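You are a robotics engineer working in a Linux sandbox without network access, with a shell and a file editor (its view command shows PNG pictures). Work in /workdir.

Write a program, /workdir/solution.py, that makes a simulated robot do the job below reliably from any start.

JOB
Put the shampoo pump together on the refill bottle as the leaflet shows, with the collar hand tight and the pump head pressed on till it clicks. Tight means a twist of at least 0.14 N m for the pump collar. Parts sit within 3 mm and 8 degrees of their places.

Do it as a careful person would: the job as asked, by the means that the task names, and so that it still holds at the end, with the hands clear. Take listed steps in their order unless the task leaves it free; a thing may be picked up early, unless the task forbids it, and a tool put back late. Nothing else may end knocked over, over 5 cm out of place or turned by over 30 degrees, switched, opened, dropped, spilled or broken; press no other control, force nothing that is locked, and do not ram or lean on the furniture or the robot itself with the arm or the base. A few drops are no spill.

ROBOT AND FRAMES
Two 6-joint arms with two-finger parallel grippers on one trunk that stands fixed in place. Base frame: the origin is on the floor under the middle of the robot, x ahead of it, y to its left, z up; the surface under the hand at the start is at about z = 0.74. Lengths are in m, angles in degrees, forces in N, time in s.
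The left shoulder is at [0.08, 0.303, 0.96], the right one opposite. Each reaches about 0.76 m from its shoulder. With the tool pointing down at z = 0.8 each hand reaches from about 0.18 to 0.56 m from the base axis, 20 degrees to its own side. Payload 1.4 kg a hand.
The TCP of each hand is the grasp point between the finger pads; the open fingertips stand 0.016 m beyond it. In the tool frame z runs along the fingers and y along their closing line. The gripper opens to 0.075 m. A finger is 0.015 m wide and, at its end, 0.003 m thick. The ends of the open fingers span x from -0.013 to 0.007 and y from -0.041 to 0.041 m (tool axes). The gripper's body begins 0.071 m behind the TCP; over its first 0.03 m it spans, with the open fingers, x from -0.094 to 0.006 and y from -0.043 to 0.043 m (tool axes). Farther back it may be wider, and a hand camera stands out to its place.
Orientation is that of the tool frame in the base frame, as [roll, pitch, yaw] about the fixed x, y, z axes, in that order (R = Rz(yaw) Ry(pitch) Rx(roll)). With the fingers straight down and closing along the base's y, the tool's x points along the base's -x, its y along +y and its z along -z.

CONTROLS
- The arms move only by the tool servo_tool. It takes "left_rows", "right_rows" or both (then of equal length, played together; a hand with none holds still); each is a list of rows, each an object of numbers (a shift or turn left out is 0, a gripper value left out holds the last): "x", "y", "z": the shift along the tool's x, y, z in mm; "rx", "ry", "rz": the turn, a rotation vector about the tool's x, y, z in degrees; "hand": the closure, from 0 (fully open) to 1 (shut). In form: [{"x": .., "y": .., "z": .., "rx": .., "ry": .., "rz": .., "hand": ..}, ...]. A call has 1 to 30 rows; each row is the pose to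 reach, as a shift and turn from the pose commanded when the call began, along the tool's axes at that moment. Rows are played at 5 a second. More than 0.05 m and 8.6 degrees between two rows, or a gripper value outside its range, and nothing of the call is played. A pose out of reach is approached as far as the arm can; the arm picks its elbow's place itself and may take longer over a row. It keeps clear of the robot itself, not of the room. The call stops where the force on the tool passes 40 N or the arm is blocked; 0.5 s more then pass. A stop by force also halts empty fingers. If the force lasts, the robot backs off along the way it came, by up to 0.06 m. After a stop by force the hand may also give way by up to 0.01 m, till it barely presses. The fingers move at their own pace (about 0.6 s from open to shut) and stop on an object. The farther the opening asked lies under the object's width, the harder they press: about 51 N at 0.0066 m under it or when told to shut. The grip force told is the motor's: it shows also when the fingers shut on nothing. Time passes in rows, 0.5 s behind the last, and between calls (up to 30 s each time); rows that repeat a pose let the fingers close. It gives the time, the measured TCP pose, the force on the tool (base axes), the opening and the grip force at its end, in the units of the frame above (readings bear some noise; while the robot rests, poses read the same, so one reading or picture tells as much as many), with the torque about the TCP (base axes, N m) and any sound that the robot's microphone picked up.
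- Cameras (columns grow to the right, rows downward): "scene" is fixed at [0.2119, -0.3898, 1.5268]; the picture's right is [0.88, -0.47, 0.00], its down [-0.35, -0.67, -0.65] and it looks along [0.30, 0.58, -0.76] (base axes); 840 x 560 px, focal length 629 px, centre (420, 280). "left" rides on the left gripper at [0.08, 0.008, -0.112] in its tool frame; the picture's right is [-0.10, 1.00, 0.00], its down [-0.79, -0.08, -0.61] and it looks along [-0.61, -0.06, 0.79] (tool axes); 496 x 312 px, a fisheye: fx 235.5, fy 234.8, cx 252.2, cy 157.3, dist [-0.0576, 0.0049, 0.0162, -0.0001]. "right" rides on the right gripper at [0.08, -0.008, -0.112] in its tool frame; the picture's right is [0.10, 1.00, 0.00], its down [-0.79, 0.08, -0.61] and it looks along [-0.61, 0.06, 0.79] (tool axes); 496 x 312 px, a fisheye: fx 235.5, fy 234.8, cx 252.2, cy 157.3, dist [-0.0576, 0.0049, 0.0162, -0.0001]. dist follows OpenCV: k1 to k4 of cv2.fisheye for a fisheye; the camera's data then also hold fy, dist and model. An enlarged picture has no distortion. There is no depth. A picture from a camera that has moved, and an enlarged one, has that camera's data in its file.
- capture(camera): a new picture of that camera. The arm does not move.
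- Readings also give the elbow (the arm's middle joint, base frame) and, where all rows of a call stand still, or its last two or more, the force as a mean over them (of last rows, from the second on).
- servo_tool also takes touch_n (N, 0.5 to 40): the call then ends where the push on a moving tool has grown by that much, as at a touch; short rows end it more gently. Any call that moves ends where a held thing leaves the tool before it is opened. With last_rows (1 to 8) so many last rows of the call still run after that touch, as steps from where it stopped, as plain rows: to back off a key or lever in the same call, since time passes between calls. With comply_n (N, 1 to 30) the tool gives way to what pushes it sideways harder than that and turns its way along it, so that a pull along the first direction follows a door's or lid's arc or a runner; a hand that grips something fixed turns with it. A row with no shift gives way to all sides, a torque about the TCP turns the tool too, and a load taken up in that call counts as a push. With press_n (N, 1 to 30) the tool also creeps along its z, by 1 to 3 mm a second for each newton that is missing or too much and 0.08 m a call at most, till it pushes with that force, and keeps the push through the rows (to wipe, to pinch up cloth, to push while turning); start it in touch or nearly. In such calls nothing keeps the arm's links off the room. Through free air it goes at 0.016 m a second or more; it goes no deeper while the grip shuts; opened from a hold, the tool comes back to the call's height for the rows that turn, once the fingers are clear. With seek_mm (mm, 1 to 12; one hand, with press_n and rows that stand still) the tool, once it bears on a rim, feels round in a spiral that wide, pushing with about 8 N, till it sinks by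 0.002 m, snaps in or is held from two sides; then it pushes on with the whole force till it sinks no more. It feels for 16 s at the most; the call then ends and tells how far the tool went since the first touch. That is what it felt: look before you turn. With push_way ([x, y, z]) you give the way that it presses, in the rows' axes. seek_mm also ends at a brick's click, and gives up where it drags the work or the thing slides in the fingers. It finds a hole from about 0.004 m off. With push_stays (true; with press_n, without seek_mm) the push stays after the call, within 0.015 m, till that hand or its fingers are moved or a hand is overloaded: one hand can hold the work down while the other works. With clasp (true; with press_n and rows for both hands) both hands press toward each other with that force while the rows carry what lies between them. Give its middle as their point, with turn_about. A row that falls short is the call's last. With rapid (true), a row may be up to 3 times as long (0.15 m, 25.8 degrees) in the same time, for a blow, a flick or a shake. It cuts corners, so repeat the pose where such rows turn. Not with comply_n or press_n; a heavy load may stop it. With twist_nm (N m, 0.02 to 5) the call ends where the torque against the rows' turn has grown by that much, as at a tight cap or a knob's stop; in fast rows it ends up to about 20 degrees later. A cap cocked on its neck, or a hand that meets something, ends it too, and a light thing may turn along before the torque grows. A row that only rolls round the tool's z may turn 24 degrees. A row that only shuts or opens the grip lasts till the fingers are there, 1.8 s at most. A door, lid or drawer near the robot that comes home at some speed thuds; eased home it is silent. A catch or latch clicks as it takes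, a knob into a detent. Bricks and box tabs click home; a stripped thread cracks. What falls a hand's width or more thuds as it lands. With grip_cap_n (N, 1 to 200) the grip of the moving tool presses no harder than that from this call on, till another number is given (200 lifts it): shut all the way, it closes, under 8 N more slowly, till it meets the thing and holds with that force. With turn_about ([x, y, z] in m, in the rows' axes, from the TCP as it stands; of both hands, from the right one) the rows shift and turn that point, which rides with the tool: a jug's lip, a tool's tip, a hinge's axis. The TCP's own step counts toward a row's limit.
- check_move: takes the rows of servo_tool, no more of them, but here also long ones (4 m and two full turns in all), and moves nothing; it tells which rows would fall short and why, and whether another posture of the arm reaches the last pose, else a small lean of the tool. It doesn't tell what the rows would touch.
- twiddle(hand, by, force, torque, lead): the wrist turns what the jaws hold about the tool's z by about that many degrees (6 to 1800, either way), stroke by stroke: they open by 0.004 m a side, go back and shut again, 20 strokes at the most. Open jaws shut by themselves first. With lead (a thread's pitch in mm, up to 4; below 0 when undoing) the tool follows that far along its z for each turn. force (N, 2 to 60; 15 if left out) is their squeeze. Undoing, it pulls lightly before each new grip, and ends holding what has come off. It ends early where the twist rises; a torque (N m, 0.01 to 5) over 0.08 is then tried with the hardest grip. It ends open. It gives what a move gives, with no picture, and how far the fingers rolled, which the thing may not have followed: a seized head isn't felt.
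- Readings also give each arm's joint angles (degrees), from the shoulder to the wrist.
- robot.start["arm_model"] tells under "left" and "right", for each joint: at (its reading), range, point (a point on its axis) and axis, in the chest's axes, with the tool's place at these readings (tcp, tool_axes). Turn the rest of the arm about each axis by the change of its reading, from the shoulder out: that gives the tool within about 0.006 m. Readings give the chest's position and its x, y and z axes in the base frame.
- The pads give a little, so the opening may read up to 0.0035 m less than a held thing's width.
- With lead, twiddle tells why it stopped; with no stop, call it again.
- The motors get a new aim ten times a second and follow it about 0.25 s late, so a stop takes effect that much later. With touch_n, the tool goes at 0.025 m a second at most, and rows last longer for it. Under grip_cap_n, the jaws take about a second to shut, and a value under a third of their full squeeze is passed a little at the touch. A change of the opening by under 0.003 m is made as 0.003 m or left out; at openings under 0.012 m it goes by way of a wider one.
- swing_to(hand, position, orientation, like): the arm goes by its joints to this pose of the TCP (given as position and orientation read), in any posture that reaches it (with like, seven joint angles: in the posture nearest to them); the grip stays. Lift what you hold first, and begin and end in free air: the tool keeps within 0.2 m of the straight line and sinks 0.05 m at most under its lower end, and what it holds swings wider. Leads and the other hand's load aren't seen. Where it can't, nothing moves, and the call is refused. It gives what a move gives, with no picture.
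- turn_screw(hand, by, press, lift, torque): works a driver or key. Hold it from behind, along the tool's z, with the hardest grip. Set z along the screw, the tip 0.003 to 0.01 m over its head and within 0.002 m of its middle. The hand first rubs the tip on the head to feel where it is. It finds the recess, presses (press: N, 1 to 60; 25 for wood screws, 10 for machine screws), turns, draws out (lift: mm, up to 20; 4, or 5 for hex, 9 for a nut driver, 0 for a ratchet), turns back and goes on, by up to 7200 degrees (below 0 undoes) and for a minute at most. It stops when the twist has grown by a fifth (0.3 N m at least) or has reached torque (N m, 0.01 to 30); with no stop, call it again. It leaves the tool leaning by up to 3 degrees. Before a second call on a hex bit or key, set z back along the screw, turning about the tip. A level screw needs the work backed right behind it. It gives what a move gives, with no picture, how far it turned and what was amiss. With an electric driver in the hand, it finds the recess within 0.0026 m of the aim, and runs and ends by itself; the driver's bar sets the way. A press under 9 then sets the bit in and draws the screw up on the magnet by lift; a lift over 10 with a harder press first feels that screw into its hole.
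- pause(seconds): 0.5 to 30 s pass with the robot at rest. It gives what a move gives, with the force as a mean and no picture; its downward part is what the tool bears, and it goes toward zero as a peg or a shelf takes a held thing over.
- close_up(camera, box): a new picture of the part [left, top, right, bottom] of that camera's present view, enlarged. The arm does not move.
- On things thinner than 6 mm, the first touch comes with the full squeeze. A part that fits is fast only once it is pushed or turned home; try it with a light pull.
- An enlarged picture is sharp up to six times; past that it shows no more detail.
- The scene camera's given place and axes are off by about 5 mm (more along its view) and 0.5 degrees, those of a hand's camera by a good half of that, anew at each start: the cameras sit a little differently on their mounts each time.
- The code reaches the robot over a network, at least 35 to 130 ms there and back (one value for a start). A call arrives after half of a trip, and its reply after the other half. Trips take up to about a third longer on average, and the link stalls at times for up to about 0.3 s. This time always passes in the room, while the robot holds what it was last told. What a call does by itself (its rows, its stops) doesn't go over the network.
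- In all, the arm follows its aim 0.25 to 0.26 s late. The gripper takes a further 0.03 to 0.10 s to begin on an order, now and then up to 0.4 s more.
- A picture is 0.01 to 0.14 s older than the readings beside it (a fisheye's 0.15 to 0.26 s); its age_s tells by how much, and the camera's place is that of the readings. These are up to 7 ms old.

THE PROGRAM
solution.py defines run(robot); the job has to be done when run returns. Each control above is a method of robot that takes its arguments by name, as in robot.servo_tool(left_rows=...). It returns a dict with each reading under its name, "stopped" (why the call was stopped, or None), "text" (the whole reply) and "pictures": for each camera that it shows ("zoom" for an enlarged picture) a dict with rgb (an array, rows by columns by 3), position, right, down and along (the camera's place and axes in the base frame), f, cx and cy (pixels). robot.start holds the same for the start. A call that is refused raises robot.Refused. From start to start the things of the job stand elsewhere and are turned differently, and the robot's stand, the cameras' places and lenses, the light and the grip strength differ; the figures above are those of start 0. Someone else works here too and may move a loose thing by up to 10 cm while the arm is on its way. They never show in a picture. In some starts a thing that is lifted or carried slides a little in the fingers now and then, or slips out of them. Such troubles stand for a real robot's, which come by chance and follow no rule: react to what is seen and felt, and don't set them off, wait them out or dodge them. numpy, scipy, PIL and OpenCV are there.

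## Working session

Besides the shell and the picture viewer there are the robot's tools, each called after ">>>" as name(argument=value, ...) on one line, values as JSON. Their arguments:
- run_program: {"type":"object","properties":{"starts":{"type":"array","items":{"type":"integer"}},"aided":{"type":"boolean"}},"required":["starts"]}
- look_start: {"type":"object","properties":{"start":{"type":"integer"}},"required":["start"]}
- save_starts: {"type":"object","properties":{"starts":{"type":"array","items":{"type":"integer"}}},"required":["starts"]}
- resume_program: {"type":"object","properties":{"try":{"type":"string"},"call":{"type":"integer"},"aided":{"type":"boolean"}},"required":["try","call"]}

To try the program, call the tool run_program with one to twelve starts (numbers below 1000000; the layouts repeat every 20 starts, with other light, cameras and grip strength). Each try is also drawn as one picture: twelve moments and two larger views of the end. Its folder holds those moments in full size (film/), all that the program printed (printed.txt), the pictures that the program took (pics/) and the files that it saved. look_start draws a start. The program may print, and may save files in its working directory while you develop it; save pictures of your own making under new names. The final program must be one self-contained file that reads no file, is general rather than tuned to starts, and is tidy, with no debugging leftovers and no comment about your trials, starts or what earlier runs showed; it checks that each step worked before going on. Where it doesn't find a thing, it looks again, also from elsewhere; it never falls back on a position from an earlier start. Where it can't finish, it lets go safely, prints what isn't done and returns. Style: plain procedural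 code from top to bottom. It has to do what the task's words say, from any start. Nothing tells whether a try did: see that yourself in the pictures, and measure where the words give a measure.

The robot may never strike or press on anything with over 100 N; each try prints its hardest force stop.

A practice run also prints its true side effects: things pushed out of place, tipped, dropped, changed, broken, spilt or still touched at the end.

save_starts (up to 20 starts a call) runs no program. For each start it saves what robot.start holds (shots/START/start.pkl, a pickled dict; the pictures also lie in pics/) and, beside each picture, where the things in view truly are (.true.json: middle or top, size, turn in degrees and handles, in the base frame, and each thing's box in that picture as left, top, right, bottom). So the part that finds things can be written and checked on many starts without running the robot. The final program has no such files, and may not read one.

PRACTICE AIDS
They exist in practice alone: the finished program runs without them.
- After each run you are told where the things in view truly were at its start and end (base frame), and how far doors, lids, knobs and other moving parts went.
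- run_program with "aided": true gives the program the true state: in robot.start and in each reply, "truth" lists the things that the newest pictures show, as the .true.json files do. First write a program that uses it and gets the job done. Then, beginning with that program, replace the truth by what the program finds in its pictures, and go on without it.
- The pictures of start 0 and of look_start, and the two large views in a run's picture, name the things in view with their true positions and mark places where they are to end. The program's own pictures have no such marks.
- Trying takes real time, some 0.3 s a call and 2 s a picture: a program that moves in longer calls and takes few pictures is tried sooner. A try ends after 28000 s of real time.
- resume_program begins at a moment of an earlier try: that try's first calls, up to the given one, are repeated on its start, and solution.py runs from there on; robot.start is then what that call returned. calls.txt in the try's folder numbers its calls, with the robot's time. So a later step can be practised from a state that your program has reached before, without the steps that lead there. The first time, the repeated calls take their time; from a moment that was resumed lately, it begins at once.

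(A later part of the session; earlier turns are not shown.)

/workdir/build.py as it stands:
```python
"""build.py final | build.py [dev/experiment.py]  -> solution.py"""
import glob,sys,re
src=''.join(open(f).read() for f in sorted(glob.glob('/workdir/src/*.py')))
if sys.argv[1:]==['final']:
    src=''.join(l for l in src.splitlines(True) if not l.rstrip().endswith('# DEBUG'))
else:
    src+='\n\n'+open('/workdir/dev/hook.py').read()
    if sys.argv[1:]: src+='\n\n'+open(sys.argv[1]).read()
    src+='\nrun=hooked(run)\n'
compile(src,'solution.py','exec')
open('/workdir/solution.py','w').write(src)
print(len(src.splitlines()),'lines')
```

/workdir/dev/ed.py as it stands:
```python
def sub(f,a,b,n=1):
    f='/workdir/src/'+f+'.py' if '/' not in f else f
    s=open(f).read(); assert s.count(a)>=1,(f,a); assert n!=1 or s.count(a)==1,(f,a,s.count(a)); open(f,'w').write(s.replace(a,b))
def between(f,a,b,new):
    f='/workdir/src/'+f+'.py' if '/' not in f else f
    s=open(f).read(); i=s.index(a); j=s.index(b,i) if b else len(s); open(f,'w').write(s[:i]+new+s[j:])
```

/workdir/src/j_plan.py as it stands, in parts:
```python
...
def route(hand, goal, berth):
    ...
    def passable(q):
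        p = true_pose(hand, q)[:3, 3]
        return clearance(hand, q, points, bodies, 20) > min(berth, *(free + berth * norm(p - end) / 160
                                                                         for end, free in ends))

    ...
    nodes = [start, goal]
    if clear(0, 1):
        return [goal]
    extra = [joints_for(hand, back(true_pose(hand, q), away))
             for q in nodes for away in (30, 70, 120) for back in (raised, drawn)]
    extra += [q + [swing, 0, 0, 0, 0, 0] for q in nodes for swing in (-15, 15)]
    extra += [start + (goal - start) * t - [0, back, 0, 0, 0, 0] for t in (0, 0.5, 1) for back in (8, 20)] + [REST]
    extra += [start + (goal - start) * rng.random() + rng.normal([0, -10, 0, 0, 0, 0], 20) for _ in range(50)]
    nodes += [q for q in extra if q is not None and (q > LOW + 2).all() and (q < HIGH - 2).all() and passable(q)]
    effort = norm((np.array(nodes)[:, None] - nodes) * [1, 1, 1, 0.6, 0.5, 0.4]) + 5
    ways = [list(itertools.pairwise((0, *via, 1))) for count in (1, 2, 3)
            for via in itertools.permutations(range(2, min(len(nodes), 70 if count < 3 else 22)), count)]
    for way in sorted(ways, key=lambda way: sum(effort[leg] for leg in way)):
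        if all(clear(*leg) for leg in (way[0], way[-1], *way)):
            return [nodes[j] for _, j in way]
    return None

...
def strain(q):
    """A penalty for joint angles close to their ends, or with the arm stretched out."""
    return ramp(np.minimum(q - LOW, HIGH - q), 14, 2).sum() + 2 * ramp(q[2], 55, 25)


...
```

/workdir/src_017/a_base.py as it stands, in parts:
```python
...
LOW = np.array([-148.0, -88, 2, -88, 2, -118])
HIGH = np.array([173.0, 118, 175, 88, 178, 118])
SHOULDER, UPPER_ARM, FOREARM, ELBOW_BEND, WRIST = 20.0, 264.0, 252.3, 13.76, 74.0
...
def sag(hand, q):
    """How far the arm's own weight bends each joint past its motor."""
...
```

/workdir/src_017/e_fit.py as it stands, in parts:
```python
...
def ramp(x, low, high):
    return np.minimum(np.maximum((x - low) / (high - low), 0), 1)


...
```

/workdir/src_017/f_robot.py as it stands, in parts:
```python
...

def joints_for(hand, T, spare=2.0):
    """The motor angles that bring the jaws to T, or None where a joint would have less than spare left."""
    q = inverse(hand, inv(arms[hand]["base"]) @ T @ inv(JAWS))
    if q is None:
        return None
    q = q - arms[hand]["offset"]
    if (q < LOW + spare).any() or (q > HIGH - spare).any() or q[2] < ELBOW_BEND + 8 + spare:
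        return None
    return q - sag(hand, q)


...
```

```bash
cd /workdir; cat src/m_hands.py
```

```text
# ---------------------------------------------------------------- taking and placing things

def slide(robot, hand, goal, pace=10.0):
    if not glide(robot, hand, goal, pace):
        raise RuntimeError(f"the {hand} hand was stopped short")


def gripping(hand):
    """Whether the jaws stand as wide as the thing that they were shut on."""
    return -5 < arms[hand]["opening"] - arms[hand]["width"] < 4


def check_grip(hand, name):
    if not gripping(hand):
        log("opening", arms[hand]["opening"], arms[hand]["width"])  # DEBUG
        raise RuntimeError(f"the {name} is not in the hand")


def reach(robot, name, grasp, doubt, back=backed):
    """Shut the jaws on a thing, looking at it on the way in."""
    hand = grasp.hand
    jaws(robot, hand, grasp.opening)
    travel(robot, hand, joints_for(hand, back(places[name] @ grasp.pose, hover(name))))
    for away in (hover(name) / 2, 0):
        refit(robot, hand, name, doubt)
        slide(robot, hand, back(places[name] @ grasp.pose, away), 6)
    log("at grasp", gap(tool(hand), places[name] @ grasp.pose))  # DEBUG
    jaws(robot, hand, 0, FORCE[name])
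    log("gripped", arms[hand]["opening"], DEV["reply"][hand + "_finger_force"])  # DEBUG
    arms[hand]["width"] = grasp.width
    check_grip(hand, name)


def take(robot, name, grasp, doubt, back=backed):
    """Grasp a thing, and enter it in the hand, centred and square between the jaws."""
    reach(robot, name, grasp, doubt, back)
    frame = inv(tool(grasp.hand))
    point, axis = at(frame @ places[name], grasp.pose[2, 3] * UP), (frame @ places[name])[:3, 2]
    frame = pose(tipping(axis, axis * [1, 0, 1]), point * [1, 0, 1]) @ shift(*-point) @ frame
    unsure.discard(name)
    arms[grasp.hand]["holds"] = {part: frame @ places.pop(part) for part in whole(name)}


def release(robot, hand, play=22.0):
    """Open the jaws by so much, and enter what they held where it then is."""
    places.update({name: tool(hand) @ H for name, H in arms[hand]["holds"].items()})
    arms[hand]["holds"] = {}
    jaws(robot, hand, arms[hand]["opening"] + play)


def withdraw(robot, hand, back=backed):
    """Draw a hand back till it and its load are clear of everything, or as far as the arm reaches."""
    points, bodies = laden(hand), obstacles(hand)
    for away in range(45, 200, 15):
        q = joints_for(hand, back(tool(hand), away))
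        if q is None or clearance(hand, q, points, bodies, 18) >= 18:
            break
    glide(robot, hand, back(tool(hand), away), 9)


def low_way(hand, goal):
    """Postures on the lowest clear way by which a hand can carry the bottle upright to goal, or None."""
    start, points = tool(hand), laden(hand)
    bodies = [(body, T, margin + 4) for body, T, margin in obstacles(hand)]
    step = gap(start, goal)
    aside = unit(np.cross(UP, step[:3]))
    for lift, bow in itertools.product((10, 24, 45, 70, 100), (0, 20, -20, 45, -45, 75, -75)):
        poses = [shift(*UP * lift + aside * bow * np.sin(np.pi * t)) @ nudged(start, step * t) for t in paced(24)]
        path = [joints_for(hand, T) for T in poses]
        if all(q is not None and clearance(hand, q, points, bodies) > (3 if 3 <= i <= 20 else -2)
               for i, q in enumerate(path)):
            log("carry", lift, bow)  # DEBUG
            return [pressing(hand, T, -4) for T in [raised(start, lift * t) for t in paced(lift // 6 + 2)] + poses]
    return None


def stand_bottle(robot, hand):
    """Lower the held bottle onto the table and let go of it."""
    foot = at(tool(hand), arms[hand]["holds"]["bottle"][:3, 3])
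    glide(robot, hand, raised(tool(hand), TABLE - 2 - foot[2]), 4)
    release(robot, hand)
    set_bottle(pose(places["bottle"], np.r_[middle_of("bottle")[:2], TABLE]))
    withdraw(robot, hand)


def bring_bottle(robot):
    """Stand the bottle on a free spot that both hands reach well, unless it is on one."""
    if "bottle" in unsure or "bottle" not in places:
        locate(robot, "bottle")
    spots = [np.array([x, y, TABLE]) for y in (0, 20, -20, 45, -45) for x in (380, 362, 398)]
    if min(norm(spot - places["bottle"][:3, 3]) for spot in spots) < 15:
        return
    spot = max(spots, key=lambda spot: room(spot + BODIES["bottle"]["skin"], things(*built), 0, 12))
    goal = pose(places["bottle"], spot)
    for hand in SIDE:
        park(robot, hand)
    value, grasp, _ = choose_grasp("bottle", goal)
    if value < -50:
        raise RuntimeError("the bottle cannot be taken")
    take(robot, "bottle", grasp, (2, 0.7, 0.01, 0.01))
    way = low_way(grasp.hand, goal @ inv(arms[grasp.hand]["holds"]["bottle"]))
    if way is None or follow(robot, {grasp.hand: way})["stopped"]:
        raise RuntimeError("the bottle could not be carried")
    check_grip(grasp.hand, "bottle")
    stand_bottle(robot, grasp.hand)
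    refit(robot, grasp.hand, "bottle", (3, 0.7, 0.01, 0.01))


def holder_of(name):
    return next((hand for hand in SIDE if name in arms[hand]["holds"]), None)


def put_down(robot, name):
    """Lay a held part on a free patch of the table."""
    hand = holder_of(name)
    if (T := choose_patch(hand, name)) is None:
        raise RuntimeError(f"there is no room for the {name}")
    travel(robot, hand, joints_for(hand, raised(T, 50)))
    glide(robot, hand, T, 5)
    release(robot, hand, 12)
    unsure.add(name)
    withdraw(robot, hand)
    park(robot, hand)


def pick_up(robot, name):
    """Find a part and take it in a grasp in which it can be put on the bottle, or passed on for that.

    Where it lies too awkwardly for either, it is first laid somewhere else.
    """
    for _ in range(3):
        if name in unsure or name not in places:
            locate(robot, name)
        for hand in SIDE:
            park(robot, hand)
        goal, passing = places["bottle"] @ shift(z=SEATS[name].height), None
        value, grasp, stance = choose_grasp(name, goal)
        loose = loose_grasps(name) if value < -50 else []
        if loose and name not in ("ball", "spring"):
            value, grasp, stance, passing = choose_handover(name, goal, loose)
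        if value < -50 and not loose:
            break
        if value < -50:
            _, grasp, stance = loose[0]
        log("grasp", name, value, grasp, passing, [option[0] for option in loose[:3]])  # DEBUG
        places[name], arms[grasp.hand]["passing"] = stance, passing
        doubt = {"ball": (2, 0.7, 0.01, 0.01), "spring": (2, 0.7, 0.01, 4)}.get(name, (2, 0.7, 2, 2))
        take(robot, name, grasp, doubt)
        withdraw(robot, grasp.hand, raised)
        check_grip(grasp.hand, name)
        if value > -50:
            return
        put_down(robot, name)
    unsure.add(name)
    raise RuntimeError(f"the {name} cannot be taken")


def hand_over(robot, name):
    """Hold a part out and pass it to the other hand."""
    giver = holder_of(name)
    meeting_pose, taking = arms[giver]["passing"]
    travel(robot, giver, joints_for(giver, meeting_pose))
    check_grip(giver, name)
    places[name] = tool(giver) @ arms[giver]["holds"][name]
    refit(robot, giver, name, (2, 2, 4, 4))
    take(robot, name, taking, (2.5, 2.5, 3, 3), drawn)
    arms[giver]["holds"], arms[taking.hand]["passing"] = {}, None
    release(robot, giver, 12)
    slide(robot, giver, drawn(tool(giver), 50), 8)


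def bring(robot, hand, name):
    """Carry a part over the bottle."""
    park(robot, OTHER[hand])
    G, goal = inv(arms[hand]["holds"][name]), places["bottle"] @ shift(z=SEATS[name].height)
    ratings = ways_to_leave(hand, name, goal, G, arms[hand]["width"], -10)
    over = raised(goal, stack_top() + 14 - goal[2, 3])
    azimuths = [0] if name == "head" else [AZIMUTHS[k] for k in np.argsort(-ratings)[:4] if ratings[k] > -50]
    travel(robot, hand, *(joints_for(hand, over @ rz(azimuth) @ G, 0) for azimuth in azimuths))
    check_grip(hand, name)


def held_height(hand, name):
    """How high the foot of a held part is over the bottle's foot."""
    return at(tool(hand), arms[hand]["holds"][name][:3, 3])[2] - places["bottle"][2, 3]


def on_axis(hand, name, seat, height):
    """The pose of the jaws that holds a part in line with a seat, at a height over the bottle's foot."""
    H = arms[hand]["holds"][name]
    R = (tool(hand) @ H)[:3, :3]
    R = places["bottle"] if name == "head" else tipping(R[:, 2], UP) @ R
    return pose(R, (*mouth(seat.base)[:2], places["bottle"][2, 3] + height)) @ inv(H)


def leading_point(seat):
    """The point on a part's axis at which its close fit begins."""
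    return UP * (mouth(seat.base)[2] - places["bottle"][2, 3] - seat.entry)


def line_up(robot, hand, name, seat, height, within, depth=0.0, aside=(0, 0)):
    """Hold a part where a dip by depth brings it in line with a seat at this height, measured to within so many mm."""
    arm = arms[hand]
    for turn in range(9):
        check_grip(hand, name)
        measure(robot, hand, name, 0.6 if turn else 1)
        goal, point = shift(*aside) @ on_axis(hand, name, seat, height), at(arm["holds"][name], leading_point(seat))
        q, over = joints_for(hand, goal, -1), held_height(hand, name) - height
        landing = true_pose(hand, arm["q"] + dip(hand, over))
        miss, tilt = (at(goal, point) - at(landing, point))[:2], norm(gap(landing, goal)[3:])
        log("  miss", miss, "over", over, "tilt", tilt)  # DEBUG
        if q is None:
            break
        if norm(miss) > 4 or abs(over - depth) > 3.5 or tilt > 2.3 + 0.3 * turn:
            turn_joints(robot, hand, q - dip(hand, depth) - arm["q"], max(norm(miss), abs(over - depth), 2 * tilt) / 5)
        elif norm(miss) > within + 0.1 * turn:
            creep(robot, hand, point, miss)
        else:
            return
    raise RuntimeError(f"the {name} could not be lined up")


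def lower(robot, hand, name, seat, end, pace):
    """Lower a held part in line to a height."""
    start = held_height(hand, name)
    heights = start + (end - start) * paced(int(abs(end - start) / pace) + 2)
    path = [joints_for(hand, on_axis(hand, name, seat, height), -1) for height in heights]
    if any(q is None for q in path) or follow(robot, {hand: path})["stopped"]:
        raise RuntimeError(f"the {name} could not be lowered")
    check_grip(hand, name)


def seating(robot, hand, name, seat):
    """Measure a held part that has been lowered. Returns its height, and how far it is off the middle of its seat."""
    check_grip(hand, name)
    T = measure(robot, hand, name, 0.8)
    log("  lowered to", T, "off", (at(places["bottle"] @ T, leading_point(seat)) - mouth(seat.base))[:2], DEV["reply"][hand + "_force"]), report(name, "bottle")  # DEBUG
    return T[2, 3], norm((at(places["bottle"] @ T, leading_point(seat)) - mouth(seat.base))[:2])


def insert(robot, hand, name, seat):
    """Line a held part up and lower it into a seat, aiming a little differently each time, till it is seen to be in.

    Where it cannot go deep enough to show that, it is enough that it is right over the middle.
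    """
    lead = leading_point(seat)[2]
    if lead > 15:
        line_up(robot, hand, name, seat, seat.entry + lead + 12, 3.5)
        lower(robot, hand, name, seat, seat.entry + 7, 5)
    for aside in 0.9 * np.array([(0, 0), (0, 0), (1, 0), (-1, 0), (0, 1), (0, -1), (0, 0)]):
        line_up(robot, hand, name, seat, seat.entry - 2, 0.15 + 0.3 * seat.play, 8, aside)
        end = max(lowest(name, inv(arms[hand]["holds"][name]), arms[hand]["width"]), seat.height) - 1.5
        if end > seat.entry + 8:
            raise RuntimeError(f"the {name} is held too deep")
        turn_joints(robot, hand, dip(hand, held_height(hand, name) - max(end, seat.entry - 7)), 5)
        height, off = seating(robot, hand, name, seat)
        if max(seat.drop, end + 2) < height < seat.entry - 3.5:
            lower(robot, hand, name, seat, end, 2.5)
            height, off = seating(robot, hand, name, seat)
        if height < seat.drop and off < 3.5 or end > seat.entry - 6 and height < end + 5 and off < seat.play - 0.7:
            return
        if height < seat.entry - 3.5:
            slide(robot, hand, raised(tool(hand), seat.entry + 6 - height), 5)
        else:
            turn_joints(robot, hand, dip(hand, height - seat.entry - 6), 2)
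    raise RuntimeError(f"the {name} does not go in")


def seated(robot, name):
    """Whether a part that has been let go sits in its place. The ball and the spring sink out of sight."""
    def good(T):
        if name in ("ball", "spring"):
            return "thud" not in "".join(sounds) and (T is None or mouth(name)[2] < mouth("barrel")[2] + 8)
        return (T is not None and T[2, 3] < home[2, 3] + 4.5 and norm(T[:2, 3]) < 4
                and angle_between(T[:3, 2], UP) < 8)

    home, left_at = shift(z=SEATS[name].height), inv(places["bottle"]) @ places[name]
    T = None if name == "ball" else check_on(robot, name, [home, left_at][name == "spring":], good)
    report(name, "bottle")  # DEBUG
    if not good(T):
        built.remove(name)
        if T is None:
            lose(name)
    elif name != "collar":
        places[name] = places["bottle"] @ home
    return name in built
```

```bash
cd /workdir; cat src/n_job.py; cat dev/hook.py; cat dev/fake.py
```

```text
# ---------------------------------------------------------------- the job

TWIST = 0.33  # N m that end a stroke: the 0.14 that the collar needs, and what the joints' friction may feign
PATIENCE = 2800  # s after which no step is begun anew


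def set_on(robot, name):
    """Bring a part over the bottle and lower it into its seat, with the other hand's camera watching.

    Returns the hand that has it, or from which it has just slipped.
    """
    if not holder_of(name):
        pick_up(robot, name)
    if arms[holder_of(name)]["passing"]:
        hand_over(robot, name)
    hand = holder_of(name)
    bring(robot, hand, name)
    watch(robot, hand, name)
    sounds.clear()
    try:
        for seat in [OVER_PISTON] * (name == "collar") + [SEATS[name]]:
            insert(robot, hand, name, seat)
    except RuntimeError:
        if gripping(hand):
            raise
    return hand


def leave(robot, hand, name):
    """Let go of a part that is on the bottle, and draw back."""
    release(robot, hand)
    built.append(name)
    note(robot.pause(seconds=0.5))
    withdraw(robot, hand)


def mount(robot, name):
    """Put a part on the bottle."""
    if name not in built:
        leave(robot, set_on(robot, name), name)
    if not seated(robot, name):
        raise RuntimeError(f"the {name} is not in its place")


def swivel(hand, start, end, force=0.0):
    """Postures that take the jaws round the collar from one azimuth to another."""
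    steps = paced(int(abs(end - start) / 5.5) + 1)
    return [pressing(hand, collar_grip(start + (end - start) * t), force) for t in steps]


def stroke(robot, hand, start, end):
    """Turn the collar by one stroke and go back. Returns whether it stopped the jaws or made them slip."""
    jaws(robot, hand, 0, FORCE["collar"])
    arms[hand]["width"] = SPOTS["collar"][0][1]
    check_grip(hand, "collar")
    reply = follow(robot, {hand: swivel(hand, start, end, 4)}, twist_nm=TWIST)
    log("stroke", str(reply["stopped"])[:50], reply[hand + "_wrist_torque"], reply[hand + "_force"], heading(-tool(hand)[:3, 0])), report("collar")  # DEBUG
    if not reply["stopped"]:
        ease(robot, hand)
    jaws(robot, hand, 62)
    follow(robot, {hand: swivel(hand, start - (start - heading(-tool(hand)[:3, 0]) + 20) % 360 + 20, start)})
    return bool(reply["stopped"]) or reply[hand + "_wrist_torque"][2] < -0.8 * TWIST


def tighten(robot):
    """Hold the bottle with one hand and screw the collar tight with the other."""
    for hand in SIDE:
        park(robot, hand)
    value, grasp, start, end = choose_hold()
    log("hold", value, grasp, start, end)  # DEBUG
    if value < -50:
        raise RuntimeError("the bottle cannot be held")
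    holder, hand = grasp.hand, OTHER[grasp.hand]
    reach(robot, "bottle", grasp, (2, 0.7, 0.01, 0.01))
    ease(robot, holder)
    jaws(robot, hand, 62)
    travel(robot, hand, joints_for(hand, raised(collar_grip(start), 40)))
    stops = 0
    for count in range(int(2000 / (start - end)) + 4):
        if stops or count % 3 == 0:
            T = inv(places["bottle"]) @ places["collar"]
            T = inspect(top_views(robot, hand, mouth("piston")), "collar", [T], (1.5, 2, 1, 1))
            report("collar", "bottle")  # DEBUG
            if T is None:
                raise RuntimeError("the collar is not where it was")
            if stops >= 2 and T[2, 3] < TIGHT + min(stops, 4):
                break
            slide(robot, hand, collar_grip(start), 6)
        stops = stops + 1 if stroke(robot, hand, start, end) else 0
    else:
        raise RuntimeError("the collar does not get tight")
    places["collar"] = places["bottle"] @ shift(z=TIGHT)
    withdraw(robot, hand)
    park(robot, hand)
    release(robot, holder)
    ease(robot, holder)
    withdraw(robot, holder)


def snapped():
    return "snap" in "".join(sounds)


def press(robot, hand):
    """Press the held head down, harder and harder, till it snaps on or the arm can do no more."""
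    jaws(robot, hand, 0, 50)
    check_grip(hand, "head")
    T = on_axis(hand, "head", SNAPPED, SEATS["head"].height + 1)
    for force in np.linspace(6, firmness(hand, T), 12):
        reply = follow(robot, {hand: [pressing(hand, raised(T, -min(force / 4, 4.5)), force)] * 2})
        log("press", force, held_height(hand, "head"), reply[hand + "_force"], arms[hand]["opening"], sounds[-1])  # DEBUG
        if snapped() or reply["stopped"]:
            break
    if not reply["stopped"]:
        T = on_axis(hand, "head", SNAPPED, SNAPPED.height if snapped() else SNAPPED.drop)
        follow(robot, {hand: [pressing(hand, T, force * share) for share in (0.6, 0.3, 0.1, 0)]})


def straighten(robot, hand):
    """Turn the held head till it faces the right way and the piston, which leans from the barrel's mouth, is upright.

    The nozzle may tip it forward, so it is left a hair back.
    """
    for _ in range(3):
        check_grip(hand, "head")
        T = measure(robot, hand, "head", 1)
        pivot, yaw = mouth("barrel") - 3 * UP, heading(T[:3, 0])
        stem = at(places["bottle"] @ T, [0.6, 0, 5]) - pivot
        log("  straighten", stem, yaw, T), report("head", "piston", "bottle")  # DEBUG
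        turns = [share * rotvec(tipping(stem, UP)) - yaw * UP for share in (0.8, 0.4, 0)]
        goals = [moved(tool(hand), shift(*pivot), np.r_[0, 0, 0, turn]) for turn in turns]
        goals = [goal for goal in goals if rating(hand, [goal], shell(28), [], 4) > -50]
        if not goals or norm(stem[:2]) < 1.1 and abs(yaw) < 1.8:
            return
        slide(robot, hand, goals[0], 2)


def head_sits(robot):
    """Whether the head has snapped on, stands straight and faces the right way."""
    def good(T):
        return (T is not None and T[2, 3] < SNAPPED.drop and norm(at(T, 12 * UP)[:2]) < 2.3
                and abs(heading(T[:3, 0])) < 4.2)

    home, left_at = shift(z=SNAPPED.height), inv(places["bottle"]) @ places["head"]
    T = check_on(robot, "head", [left_at, *(home @ rz(yaw) for yaw in (0, -14, 14, -30, 30))], good)
    report("head", "piston", "bottle")  # DEBUG
    if T is None and snapped():
        places["head"] = places["bottle"] @ home
    elif T is None:
        built.remove("head")
        lose("head")
    return good(T) and snapped()


def take_again(robot):
    """Grasp the head where it sits on the piston. Returns the hand that holds it."""
    for hand in SIDE:
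        park(robot, hand)
    value, grasp, _ = choose_grasp("head", places["bottle"] @ shift(z=SEATS["head"].height))
    log("again", value, grasp)  # DEBUG
    if value < -50:
        raise RuntimeError("the head cannot be taken")
    take(robot, "head", grasp, (2, 0.7, 2, 2))
    built.remove("head")
    return grasp.hand


def fit_head(robot):
    """Press the head on, facing as the leaflet shows. On the piston it would lift the bottle, so it is left there."""
    read_label(robot)
    if "head" in built and head_sits(robot):
        return
    again, missed = "head" in built, False
    hand = take_again(robot) if again else set_on(robot, "head")
    try:
        if again:
            watch(robot, hand, "head")
        if not snapped():
            press(robot, hand)
        if missed := not snapped() and norm(measure(robot, hand, "head", 1.5)[:2, 3]) > 6:
            raise RuntimeError("the head has missed the piston")
        straighten(robot, hand)
    finally:
        if not missed:
            leave(robot, hand, "head")
    if not head_sits(robot):
        raise RuntimeError("the head does not sit right")


def clear_hands(robot, empty):
    """Stand a held bottle down, open hands that carry nothing, and draw both arms back. If empty, lay loads down."""
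    for hand, arm in arms.items():
        ease(robot, hand)
        for name in arm["holds"]:
            places.pop(name, None)
    for hand in sorted(SIDE, key=lambda hand: (bool(arms[hand]["holds"]), -tool(hand)[2, 3])):
        arm = arms[hand]
        if arm["holds"] and not gripping(hand):
            fallen = next(iter(arm["holds"]))
            release(robot, hand)
            lose(fallen)
        elif "bottle" in arm["holds"]:
            stand_bottle(robot, hand)
        elif arm["shut"] and not arm["holds"]:
            release(robot, hand, 14)
        if abs(arm["q"] - REST).max() > 5:
            withdraw(robot, hand, raised if arm["holds"] else backed)
            park(robot, hand)
    for hand in SIDE:
        if empty and arms[hand]["holds"]:
            put_down(robot, next(iter(arms[hand]["holds"])))


def attempt(robot, step, *names):
    """Carry out a step. After a mishap, draw back, look afresh and try again, in the end with a new grasp."""
    for turn in range(6):
        try:
            if turn:
                clear_hands(robot, turn >= 3)
                unsure.add("bottle")
                bring_bottle(robot)
            return step(robot, *names)
        except (RuntimeError, robot.Refused) as error:
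            problem = str(error)
            log("PROBLEM", problem)  # DEBUG
        if clock["now"] > PATIENCE:
            break
    raise RuntimeError(problem)


def let_go(robot):
    """Leave both hands empty and drawn back."""
    for _ in range(3):
        try:
            return clear_hands(robot, True)
        except (RuntimeError, robot.Refused) as error:
            problem = str(error)
    print(f"The hands could not be cleared: {problem}.")


def run(robot):
    steps = [("move the bottle into reach", bring_bottle),
             *((f"put on the {name}", mount, name) for name in PARTS[:-1]),
             ("tighten the collar", tighten), ("press on the head", fit_head)]
    try:
        survey(robot)
        while steps:
            attempt(robot, *steps[0][1:])
            checkpoint(steps[0][0].replace(" ", "_"))  # DEBUG
            steps.pop(0)
        print("The pump is assembled.")
    except (RuntimeError, robot.Refused) as problem:
        print(f"Stopped: {problem}. Not done:", "; ".join(step[0] for step in steps))
    let_go(robot)
import pickle,time,os,traceback,sys,copy,re
np.set_printoptions(precision=2,suppress=True,linewidth=200,legacy='1.25')
DEV={'calls':0,'time':0,'truth':{},'first':{},'t0':time.time(),'gauge':np.eye(4),'n':0,'dyn':[]}
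NAMES={'bottle':'refill bottle','seal':'neck seal','barrel':'pump barrel','ball':'valve ball','spring':'pump spring','piston':'piston','collar':'pump collar','head':'pump head','valve board':'valve board','plunger board':'plunger board'}
START=int(re.search(r'start(\d+)',os.getcwd()).group(1)) if 'start' in os.getcwd() else 0
def fmt(a):
    if isinstance(a,float): return '%.2f'%a
    if isinstance(a,dict): return '{'+', '.join(f'{k}: {fmt(v)}' for k,v in a.items())+'}'
    if isinstance(a,(list,tuple)): return '['+', '.join(map(fmt,a))+']'
    if isinstance(a,np.ndarray) and a.shape==(4,4): return '<%s z%s y%.0f>'%(a[:3,3].round(1),a[:3,2].round(2),heading(a[:3,0]))
    return str(a)
class Abort(Exception): pass
LIMIT={'problems':5,'time':1600}
def log(*a):
    _log(*a)
    if a and isinstance(a[0],str) and a[0]=='PROBLEM':
        DEV['problems']=DEV.get('problems',0)+1
        if DEV['problems']>=LIMIT['problems']: raise Abort('too many problems')
def _log(*a):
    with open('log.txt','a') as f: f.write('%d %.0fs '%(DEV['calls'],DEV['time'])+' '.join(map(fmt,a))+'\n')
def keep_truth(r):
    t=r.get('truth')
    if t:
        for x in (t['things'] if isinstance(t,dict) and 'things' in t else t):
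            if isinstance(x,dict): DEV['truth'][x['name']]=dict(x,call=DEV['calls']);DEV['first'].setdefault(x['name'],x)
def report(*names):
    for n in names:
        t=DEV['truth'].get(NAMES[n])
        if t:
            c=np.array(t['centre'])*1e3
            log('   TRUTH',n,c,'tilt',t['tilt'],'yaw',t['yaw'],'z',np.array(t['foot_top_z'])*1e3-740,'age',DEV['calls']-t['call'],*(('err',at(inv(DEV['gauge']),middle_of(n))-c,'tilt',angle_between(places[n][:3,2],UP)) if n in places else ()),{k:v for k,v in t.items() if k not in ('name','centre','size','yaw','tilt','foot_top_z','box','call')} or '')
class Spy:
    def __init__(s,robot): s.robot=robot;s.start=robot.start;s.Refused=robot.Refused;keep_truth(robot.start)
    def __getattr__(s,name):
        def call(**k):
            DEV['calls']+=1
            if DEV['time']>LIMIT['time']: raise Abort('too long')
            try: r=getattr(s.robot,name)(**k)
            except s.Refused as e:
                log('REFUSED',name,str(e)[:300]);raise
            DEV['time']=r.get('time',DEV['time']);keep_truth(r)
            if 'left_position' in r:
                DEV['reply']={k:v for k,v in r.items() if k not in('pictures','truth')}
                DEV['dyn'].append((DEV['calls'],name,{h:a.get('command') for h,a in arms.items()},DEV['reply']))
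                other=[l for l in r['text'].split('\n') if l and not re.match(r'(left|right|time|chest)',l)]
                if other and name!='swing_to': log('   SAID',name,' | '.join(other)[:500])
            return r
        return call
def dump(name,obj):
    if isinstance(obj,dict) and 'arms' in obj: obj=dict(obj,arms={h:dict(a,passing=a.get('passing') and (a['passing'][0],tuple(a['passing'][1]))) for h,a in obj['arms'].items()})
    try:
        with open(name,'wb') as f: pickle.dump(obj,f)
    except Exception as e: _log('dump failed',name,repr(e)[:80])
def checkpoint(tag):
    dump('state_%s.pkl'%tag,dict(arms=arms,places=places,fixed=fixed,built=built,unsure=unsure,dev={k:DEV[k] for k in ('calls','time','truth','first','gauge')},extra=DEV.get('extra')))
    log('CHECKPOINT',tag)
def restore(path):
    d=pickle.load(open(path,'rb'));arms.update({h:dict(a,passing=a.get('passing') and (a['passing'][0],Grasp(*a['passing'][1]))) for h,a in d['arms'].items()});places.update(d['places']);fixed.update(d['fixed']);built[:]=d['built'];unsure.update(d['unsure']);DEV.update(d['dev']);DEV['extra']=d['extra']
def cached(robot):
    P,A,Gg,L=pickle.load(open(f'/workdir/data/found{START}.pkl','rb'))
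    wake(robot)
    for h in SIDE: arms[h].update({k:A[h][k] for k in ('base','offset','mount','table')})
    places.update(P);fixed['leaflet']=(solid('white',blocks=L[0]['pieces'],spacing=50),*L[1:]);DEV['gauge']=Gg
    fixed['wall']=(WALL,shift(y=np.mean([places[b][1,3] for b in BOARDS])),1.0)
    fixed['deck']=(DECK,np.eye(4),1.0)
    follow(robot,{h:sweep(h,arms[h]['q'],REST) for h in SIDE})
def pack(v): return {**{k:x for k,x in v.items() if k!='hands'},'rgb':cv2.imencode('.jpg',v['rgb'],[1,97])[1]}
def bodyname(b): return next((n for n in LOOKS if LOOKS[n]['edges'] is b['edges'] or BODIES[n] is b),'post' if b is POST else None)
_fit,_find=fit,find
def overlay(v,cam,things,others):
    v=dict(v,T=cam);im=v['rgb'].copy()
    for body,T in things:
        p,t,a,free=visible_edges(v,body,T,[*v['hands'],*others,*[(b,U,0) for b,U in things if U is not T]])
        for u,f in zip(project(v,p),free): cv2.circle(im,tuple(u.round().astype(int).tolist()),1,(0,255,0) if f else (255,255,0),-1)
    return im
def keep(*a,**k):
    try: _keep(*a,**k)
    except Exception: _log('keep failed',traceback.format_exc()[-300:])
def _keep(kind,views,names,things,cams,others,**more):
    DEV['n']+=1;os.makedirs('ov',exist_ok=True);tag='ov/%04d_%s_%s'%(DEV['calls'],kind,'_'.join(map(str,names)))
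    if len(views)>5 or not views: return
    cv2.imwrite(tag+'.jpg',np.hstack([overlay(v,cams.get(v['stand'],v['T']),things,others) for v in views])[...,::-1],[1,88])
    dump(tag+'.pkl',dict(views=[pack(v) for v in views],arms=arms,places=places,built=built,truth=DEV['truth'],gauge=DEV['gauge'],others=[(bodyname(b),T,m) for b,T,m in others],**more))
_fit_hard=fit_hard
def fit_hard(views,guesses,others,*a,**k):
    r=_fit_hard(views,guesses,others,*a,**k)
    if 1:
        keep('fit',views,list(guesses),[(b,r[0][n]@P) for n,g in guesses.items() for b,P in [(g[0],np.eye(4)),*g[0]['riders']]],r[2],others,guesses={n:(bodyname(g[0]),*g[1:]) for n,g in guesses.items()},result=r,sought=a[0])
    return r
def find(views,name,*a,**k):
    DEV['finding']=True
    try: T,sup=_find(views,name,*a,**k)
    finally: DEV['finding']=False
    keep('find',views,[name],[(LOOKS[name],T)] if T is not None else [],{},around(name),args=a,result=T)
    log('found',name,T,sup)
    return T,sup
def hooked(f):
    def g(robot):
        try: f(Spy(robot))
        except Exception:
            log(traceback.format_exc());print(traceback.format_exc()[-200:])
        log('real',time.time()-DEV['t0'],'cpu',time.process_time());dump('dyn.pkl',DEV['dyn'])
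    return g

def gauge():
    names=[n for n in places if NAMES[n] in DEV['truth']]
    A=np.array([np.array(DEV['truth'][NAMES[n]]['centre'])*1e3 for n in names]);B=np.array([middle_of(n) for n in names])
    ok=norm(A-B)<25;a=A[ok]-A[ok].mean(0);b=B[ok]-B[ok].mean(0);yaw=np.degrees(np.arctan2((a[:,0]*b[:,1]-a[:,1]*b[:,0]).sum(),(a[:,:2]*b[:,:2]).sum()))
    DEV['gauge']=shift(*B[ok].mean(0)[:2])@rz(yaw)@shift(*-A[ok].mean(0)[:2]);log('survey errors',dict(zip(names,at(inv(DEV['gauge']),B)-A)),'unsure',unsure)
_survey=survey
def survey(robot):
    _survey(robot)
    if DEV['truth']: gauge()
    checkpoint('survey')
"""Dry run of solution.py on a kinematic robot with perfect perception: python3 fake.py START"""
import os,sys,pickle,numpy as np
k=sys.argv[1];os.makedirs(f'/tmp/fake_start{k}',exist_ok=True);os.chdir(f'/tmp/fake_start{k}');open('log.txt','w')
exec(compile(open('/workdir/solution.py').read(),'/workdir/solution.py','exec'))
class Fake:
    class Refused(Exception): pass
    def __init__(s):
        s.start=pickle.load(open(f'/workdir/shots/{k}/start.pkl','rb'));s.T={h:read_pose(s.start,h) for h in SIDE};s.w={h:75 for h in SIDE};s.t=0
        s.truth=list(pickle.load(open(f'/workdir/data/survey{k}.pkl','rb'))['truth'].values())
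    def reply(s):
        r={'heard':'snap' if DEV.pop('snap',0) else '','stopped':None,'text':'','time':s.t,'truth':s.truth}
        for h,T in s.T.items():
            r.update({h+'_position':T[:3,3]/1e3,h+'_orientation':Rotation.from_matrix(T[:3,:3]).as_euler('xyz',degrees=True),h+'_grip_width':s.w[h]/1e3,h+'_force':[0,0,0],h+'_mean force':[0,0,0],h+'_finger_force':0,h+'_wrist_torque':[0,0,0]})
        return r
    def servo_tool(s,**k):
        for h in SIDE:
            T0=last=s.T[h];rows=k.get(h+'_rows',[]);assert len(rows)<=30
            for r in rows:
                T=T0@pose(rot([r.get(a,0) for a in('rx','ry','rz')]),[r.get(a,0) for a in 'xyz']);g=gap(last,T);assert norm(g[:3])<50 and norm(g[3:])<8.6,g;last=T
                if 'hand' in r: s.w[h]=75*(1-r['hand']) if r['hand']<1 or 'grip_cap_n' not in k else s.width
            s.T[h]=last
        s.t+=.7+.2*max(len(k.get(h+'_rows',[])) for h in SIDE);return s.reply()
    def swing_to(s,**k): return s.reply()
    def twiddle(s,**k): return s.reply()
    def pause(s,**k): return s.reply()
    def close_up(s,**k): s.t+=.1;DEV['pics']=DEV.get('pics',0)+1;return {'pictures':{'zoom':{'rgb':np.full((496,496,3),100,np.uint8),'f':900,'cx':248,'cy':248}}}
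R=Fake();PLAY*=0;DROOP*=0;STIFFNESS*=1e3
def find(views,name,*a,**kw): return places[name],1.
def fit(views,g,*a,**kw): return {n:x[1] for n,x in g.items()},{n:1. for n in g},{}
def fit_hard(views,g,others,name,*a):
    r=fit(views,g)
    if 'spring' in g and 'spring' in places and 'bottle' in g: r[1]['spring']=0
    return r[0],r[1],{v['stand']:v['T'] for v in views}
def label_yaw(v,T): return DEV['truth']['refill bottle']['yaw'],1
def report(*a): pass
_checkpoint=checkpoint
def checkpoint(t): _checkpoint(t);log('CHECK',t,'cpu',time.process_time())
def survey(robot):
    cached(robot)
    if START==4: places['barrel']=pickle.load(open('/workdir/data/bak/found4.pkl','rb'))[0]['barrel']
_reach,_stroke=reach,stroke
def reach(robot,name,grasp,*a,**kw): R.width=grasp.width;return _reach(robot,name,grasp,*a,**kw)
def stroke(robot,hand,a,b):
    R.width=45.8;_stroke(robot,hand,a,b);d=min((a-b)/120,places['collar'][2,3]-TABLE-TIGHT);places['collar']=raised(places['collar'],-d);return d<.1
_jaws=jaws
def jaws(robot,hand,o,f=0):
    if f and arms[hand]['holds']: R.width=arms[hand]['width']
    return _jaws(robot,hand,o,f)
_pressing=pressing
def pressing(hand,T,f):
    if f>22 and 'head' in arms[hand]['holds']: DEV['snap']=1
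    return _pressing(hand,T,f)
_firm=firmness
def firmness(hand,T):
    global STIFFNESS
    STIFFNESS/=1e3
    try: return _firm(hand,T)
    finally: STIFFNESS*=1e3
run(R);print(k,'sim',R.t,'calls',DEV['calls'],'pics',DEV.get('pics'),'cpu',time.process_time(),flush=True)
```

```bash
cd /workdir; PYTHONPATH=dev python3 - <<'E'
from ed import *
sub('f_robot','''    if (q < LOW + spare).any() or (q > HIGH - spare).any() or q[2] < ELBOW_BEND + 8 + spare:
        return None
    return q - sag(hand, q)
''','''    return q - sag(hand, q) if leeway(q).min() >= spare and q[2] >= ELBOW_BEND + 8 + spare else None
''')
sub('f_robot','''def joints_for(hand, T, spare=2.0):''','''def leeway(q):
    """How far each joint is from its nearer end. The wrist bends less far on an arm that is stretched out."""
    return np.minimum(q - LOW, np.minimum(HIGH, HIGH + np.eye(6)[3] * 0.4 * (q[2] - 50)) - q)


def joints_for(hand, T, spare=2.0):''')
sub('j_plan','ramp(np.minimum(q - LOW, HIGH - q), 14, 2)','ramp(leeway(q), 14, 2)')
sub('j_plan','(q > LOW + 2).all() and (q < HIGH - 2).all() and passable(q)','leeway(q).min() > 2 and passable(q)')
E
python3 build.py; cd dev; (for k in 0 2 4 6 8 10 12 14 16 18; do python3 fake.py $k; done > /tmp/fa.txt 2>&1 &) ; (for k in 1 3 5 7 9 11 13 15 17 19; do python3 fake.py $k; done > /tmp/fb.txt 2>&1 &); sleep 240; cat /tmp/fa.txt /tmp/fb.txt
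```

```text
2527 lines
The pump is assembled.
0 sim 633.4000000000003 calls 438 pics 119 cpu 36.176493708
The pump is assembled.
2 sim 582.2000000000011 calls 383 pics 113 cpu 38.848900216
The pump is assembled.
4 sim 624.1000000000013 calls 396 pics 116 cpu 57.048074817
The pump is assembled.
6 sim 704.1000000000012 calls 445 pics 131 cpu 46.273527435
The pump is assembled.
8 sim 613.7999999999993 calls 409 pics 115 cpu 31.113165483
The pump is assembled.
1 sim 610.9999999999991 calls 407 pics 115 cpu 34.001085564
The pump is assembled.
3 sim 681.2000000000005 calls 452 pics 122 cpu 49.325142898
The pump is assembled.
5 sim 617.099999999999 calls 408 pics 115 cpu 44.376319264
The pump is assembled.
7 sim 669.2999999999996 calls 440 pics 123 cpu 54.047790748
The pump is assembled.
9 sim 602.8000000000014 calls 385 pics 113 cpu 29.287638606
```

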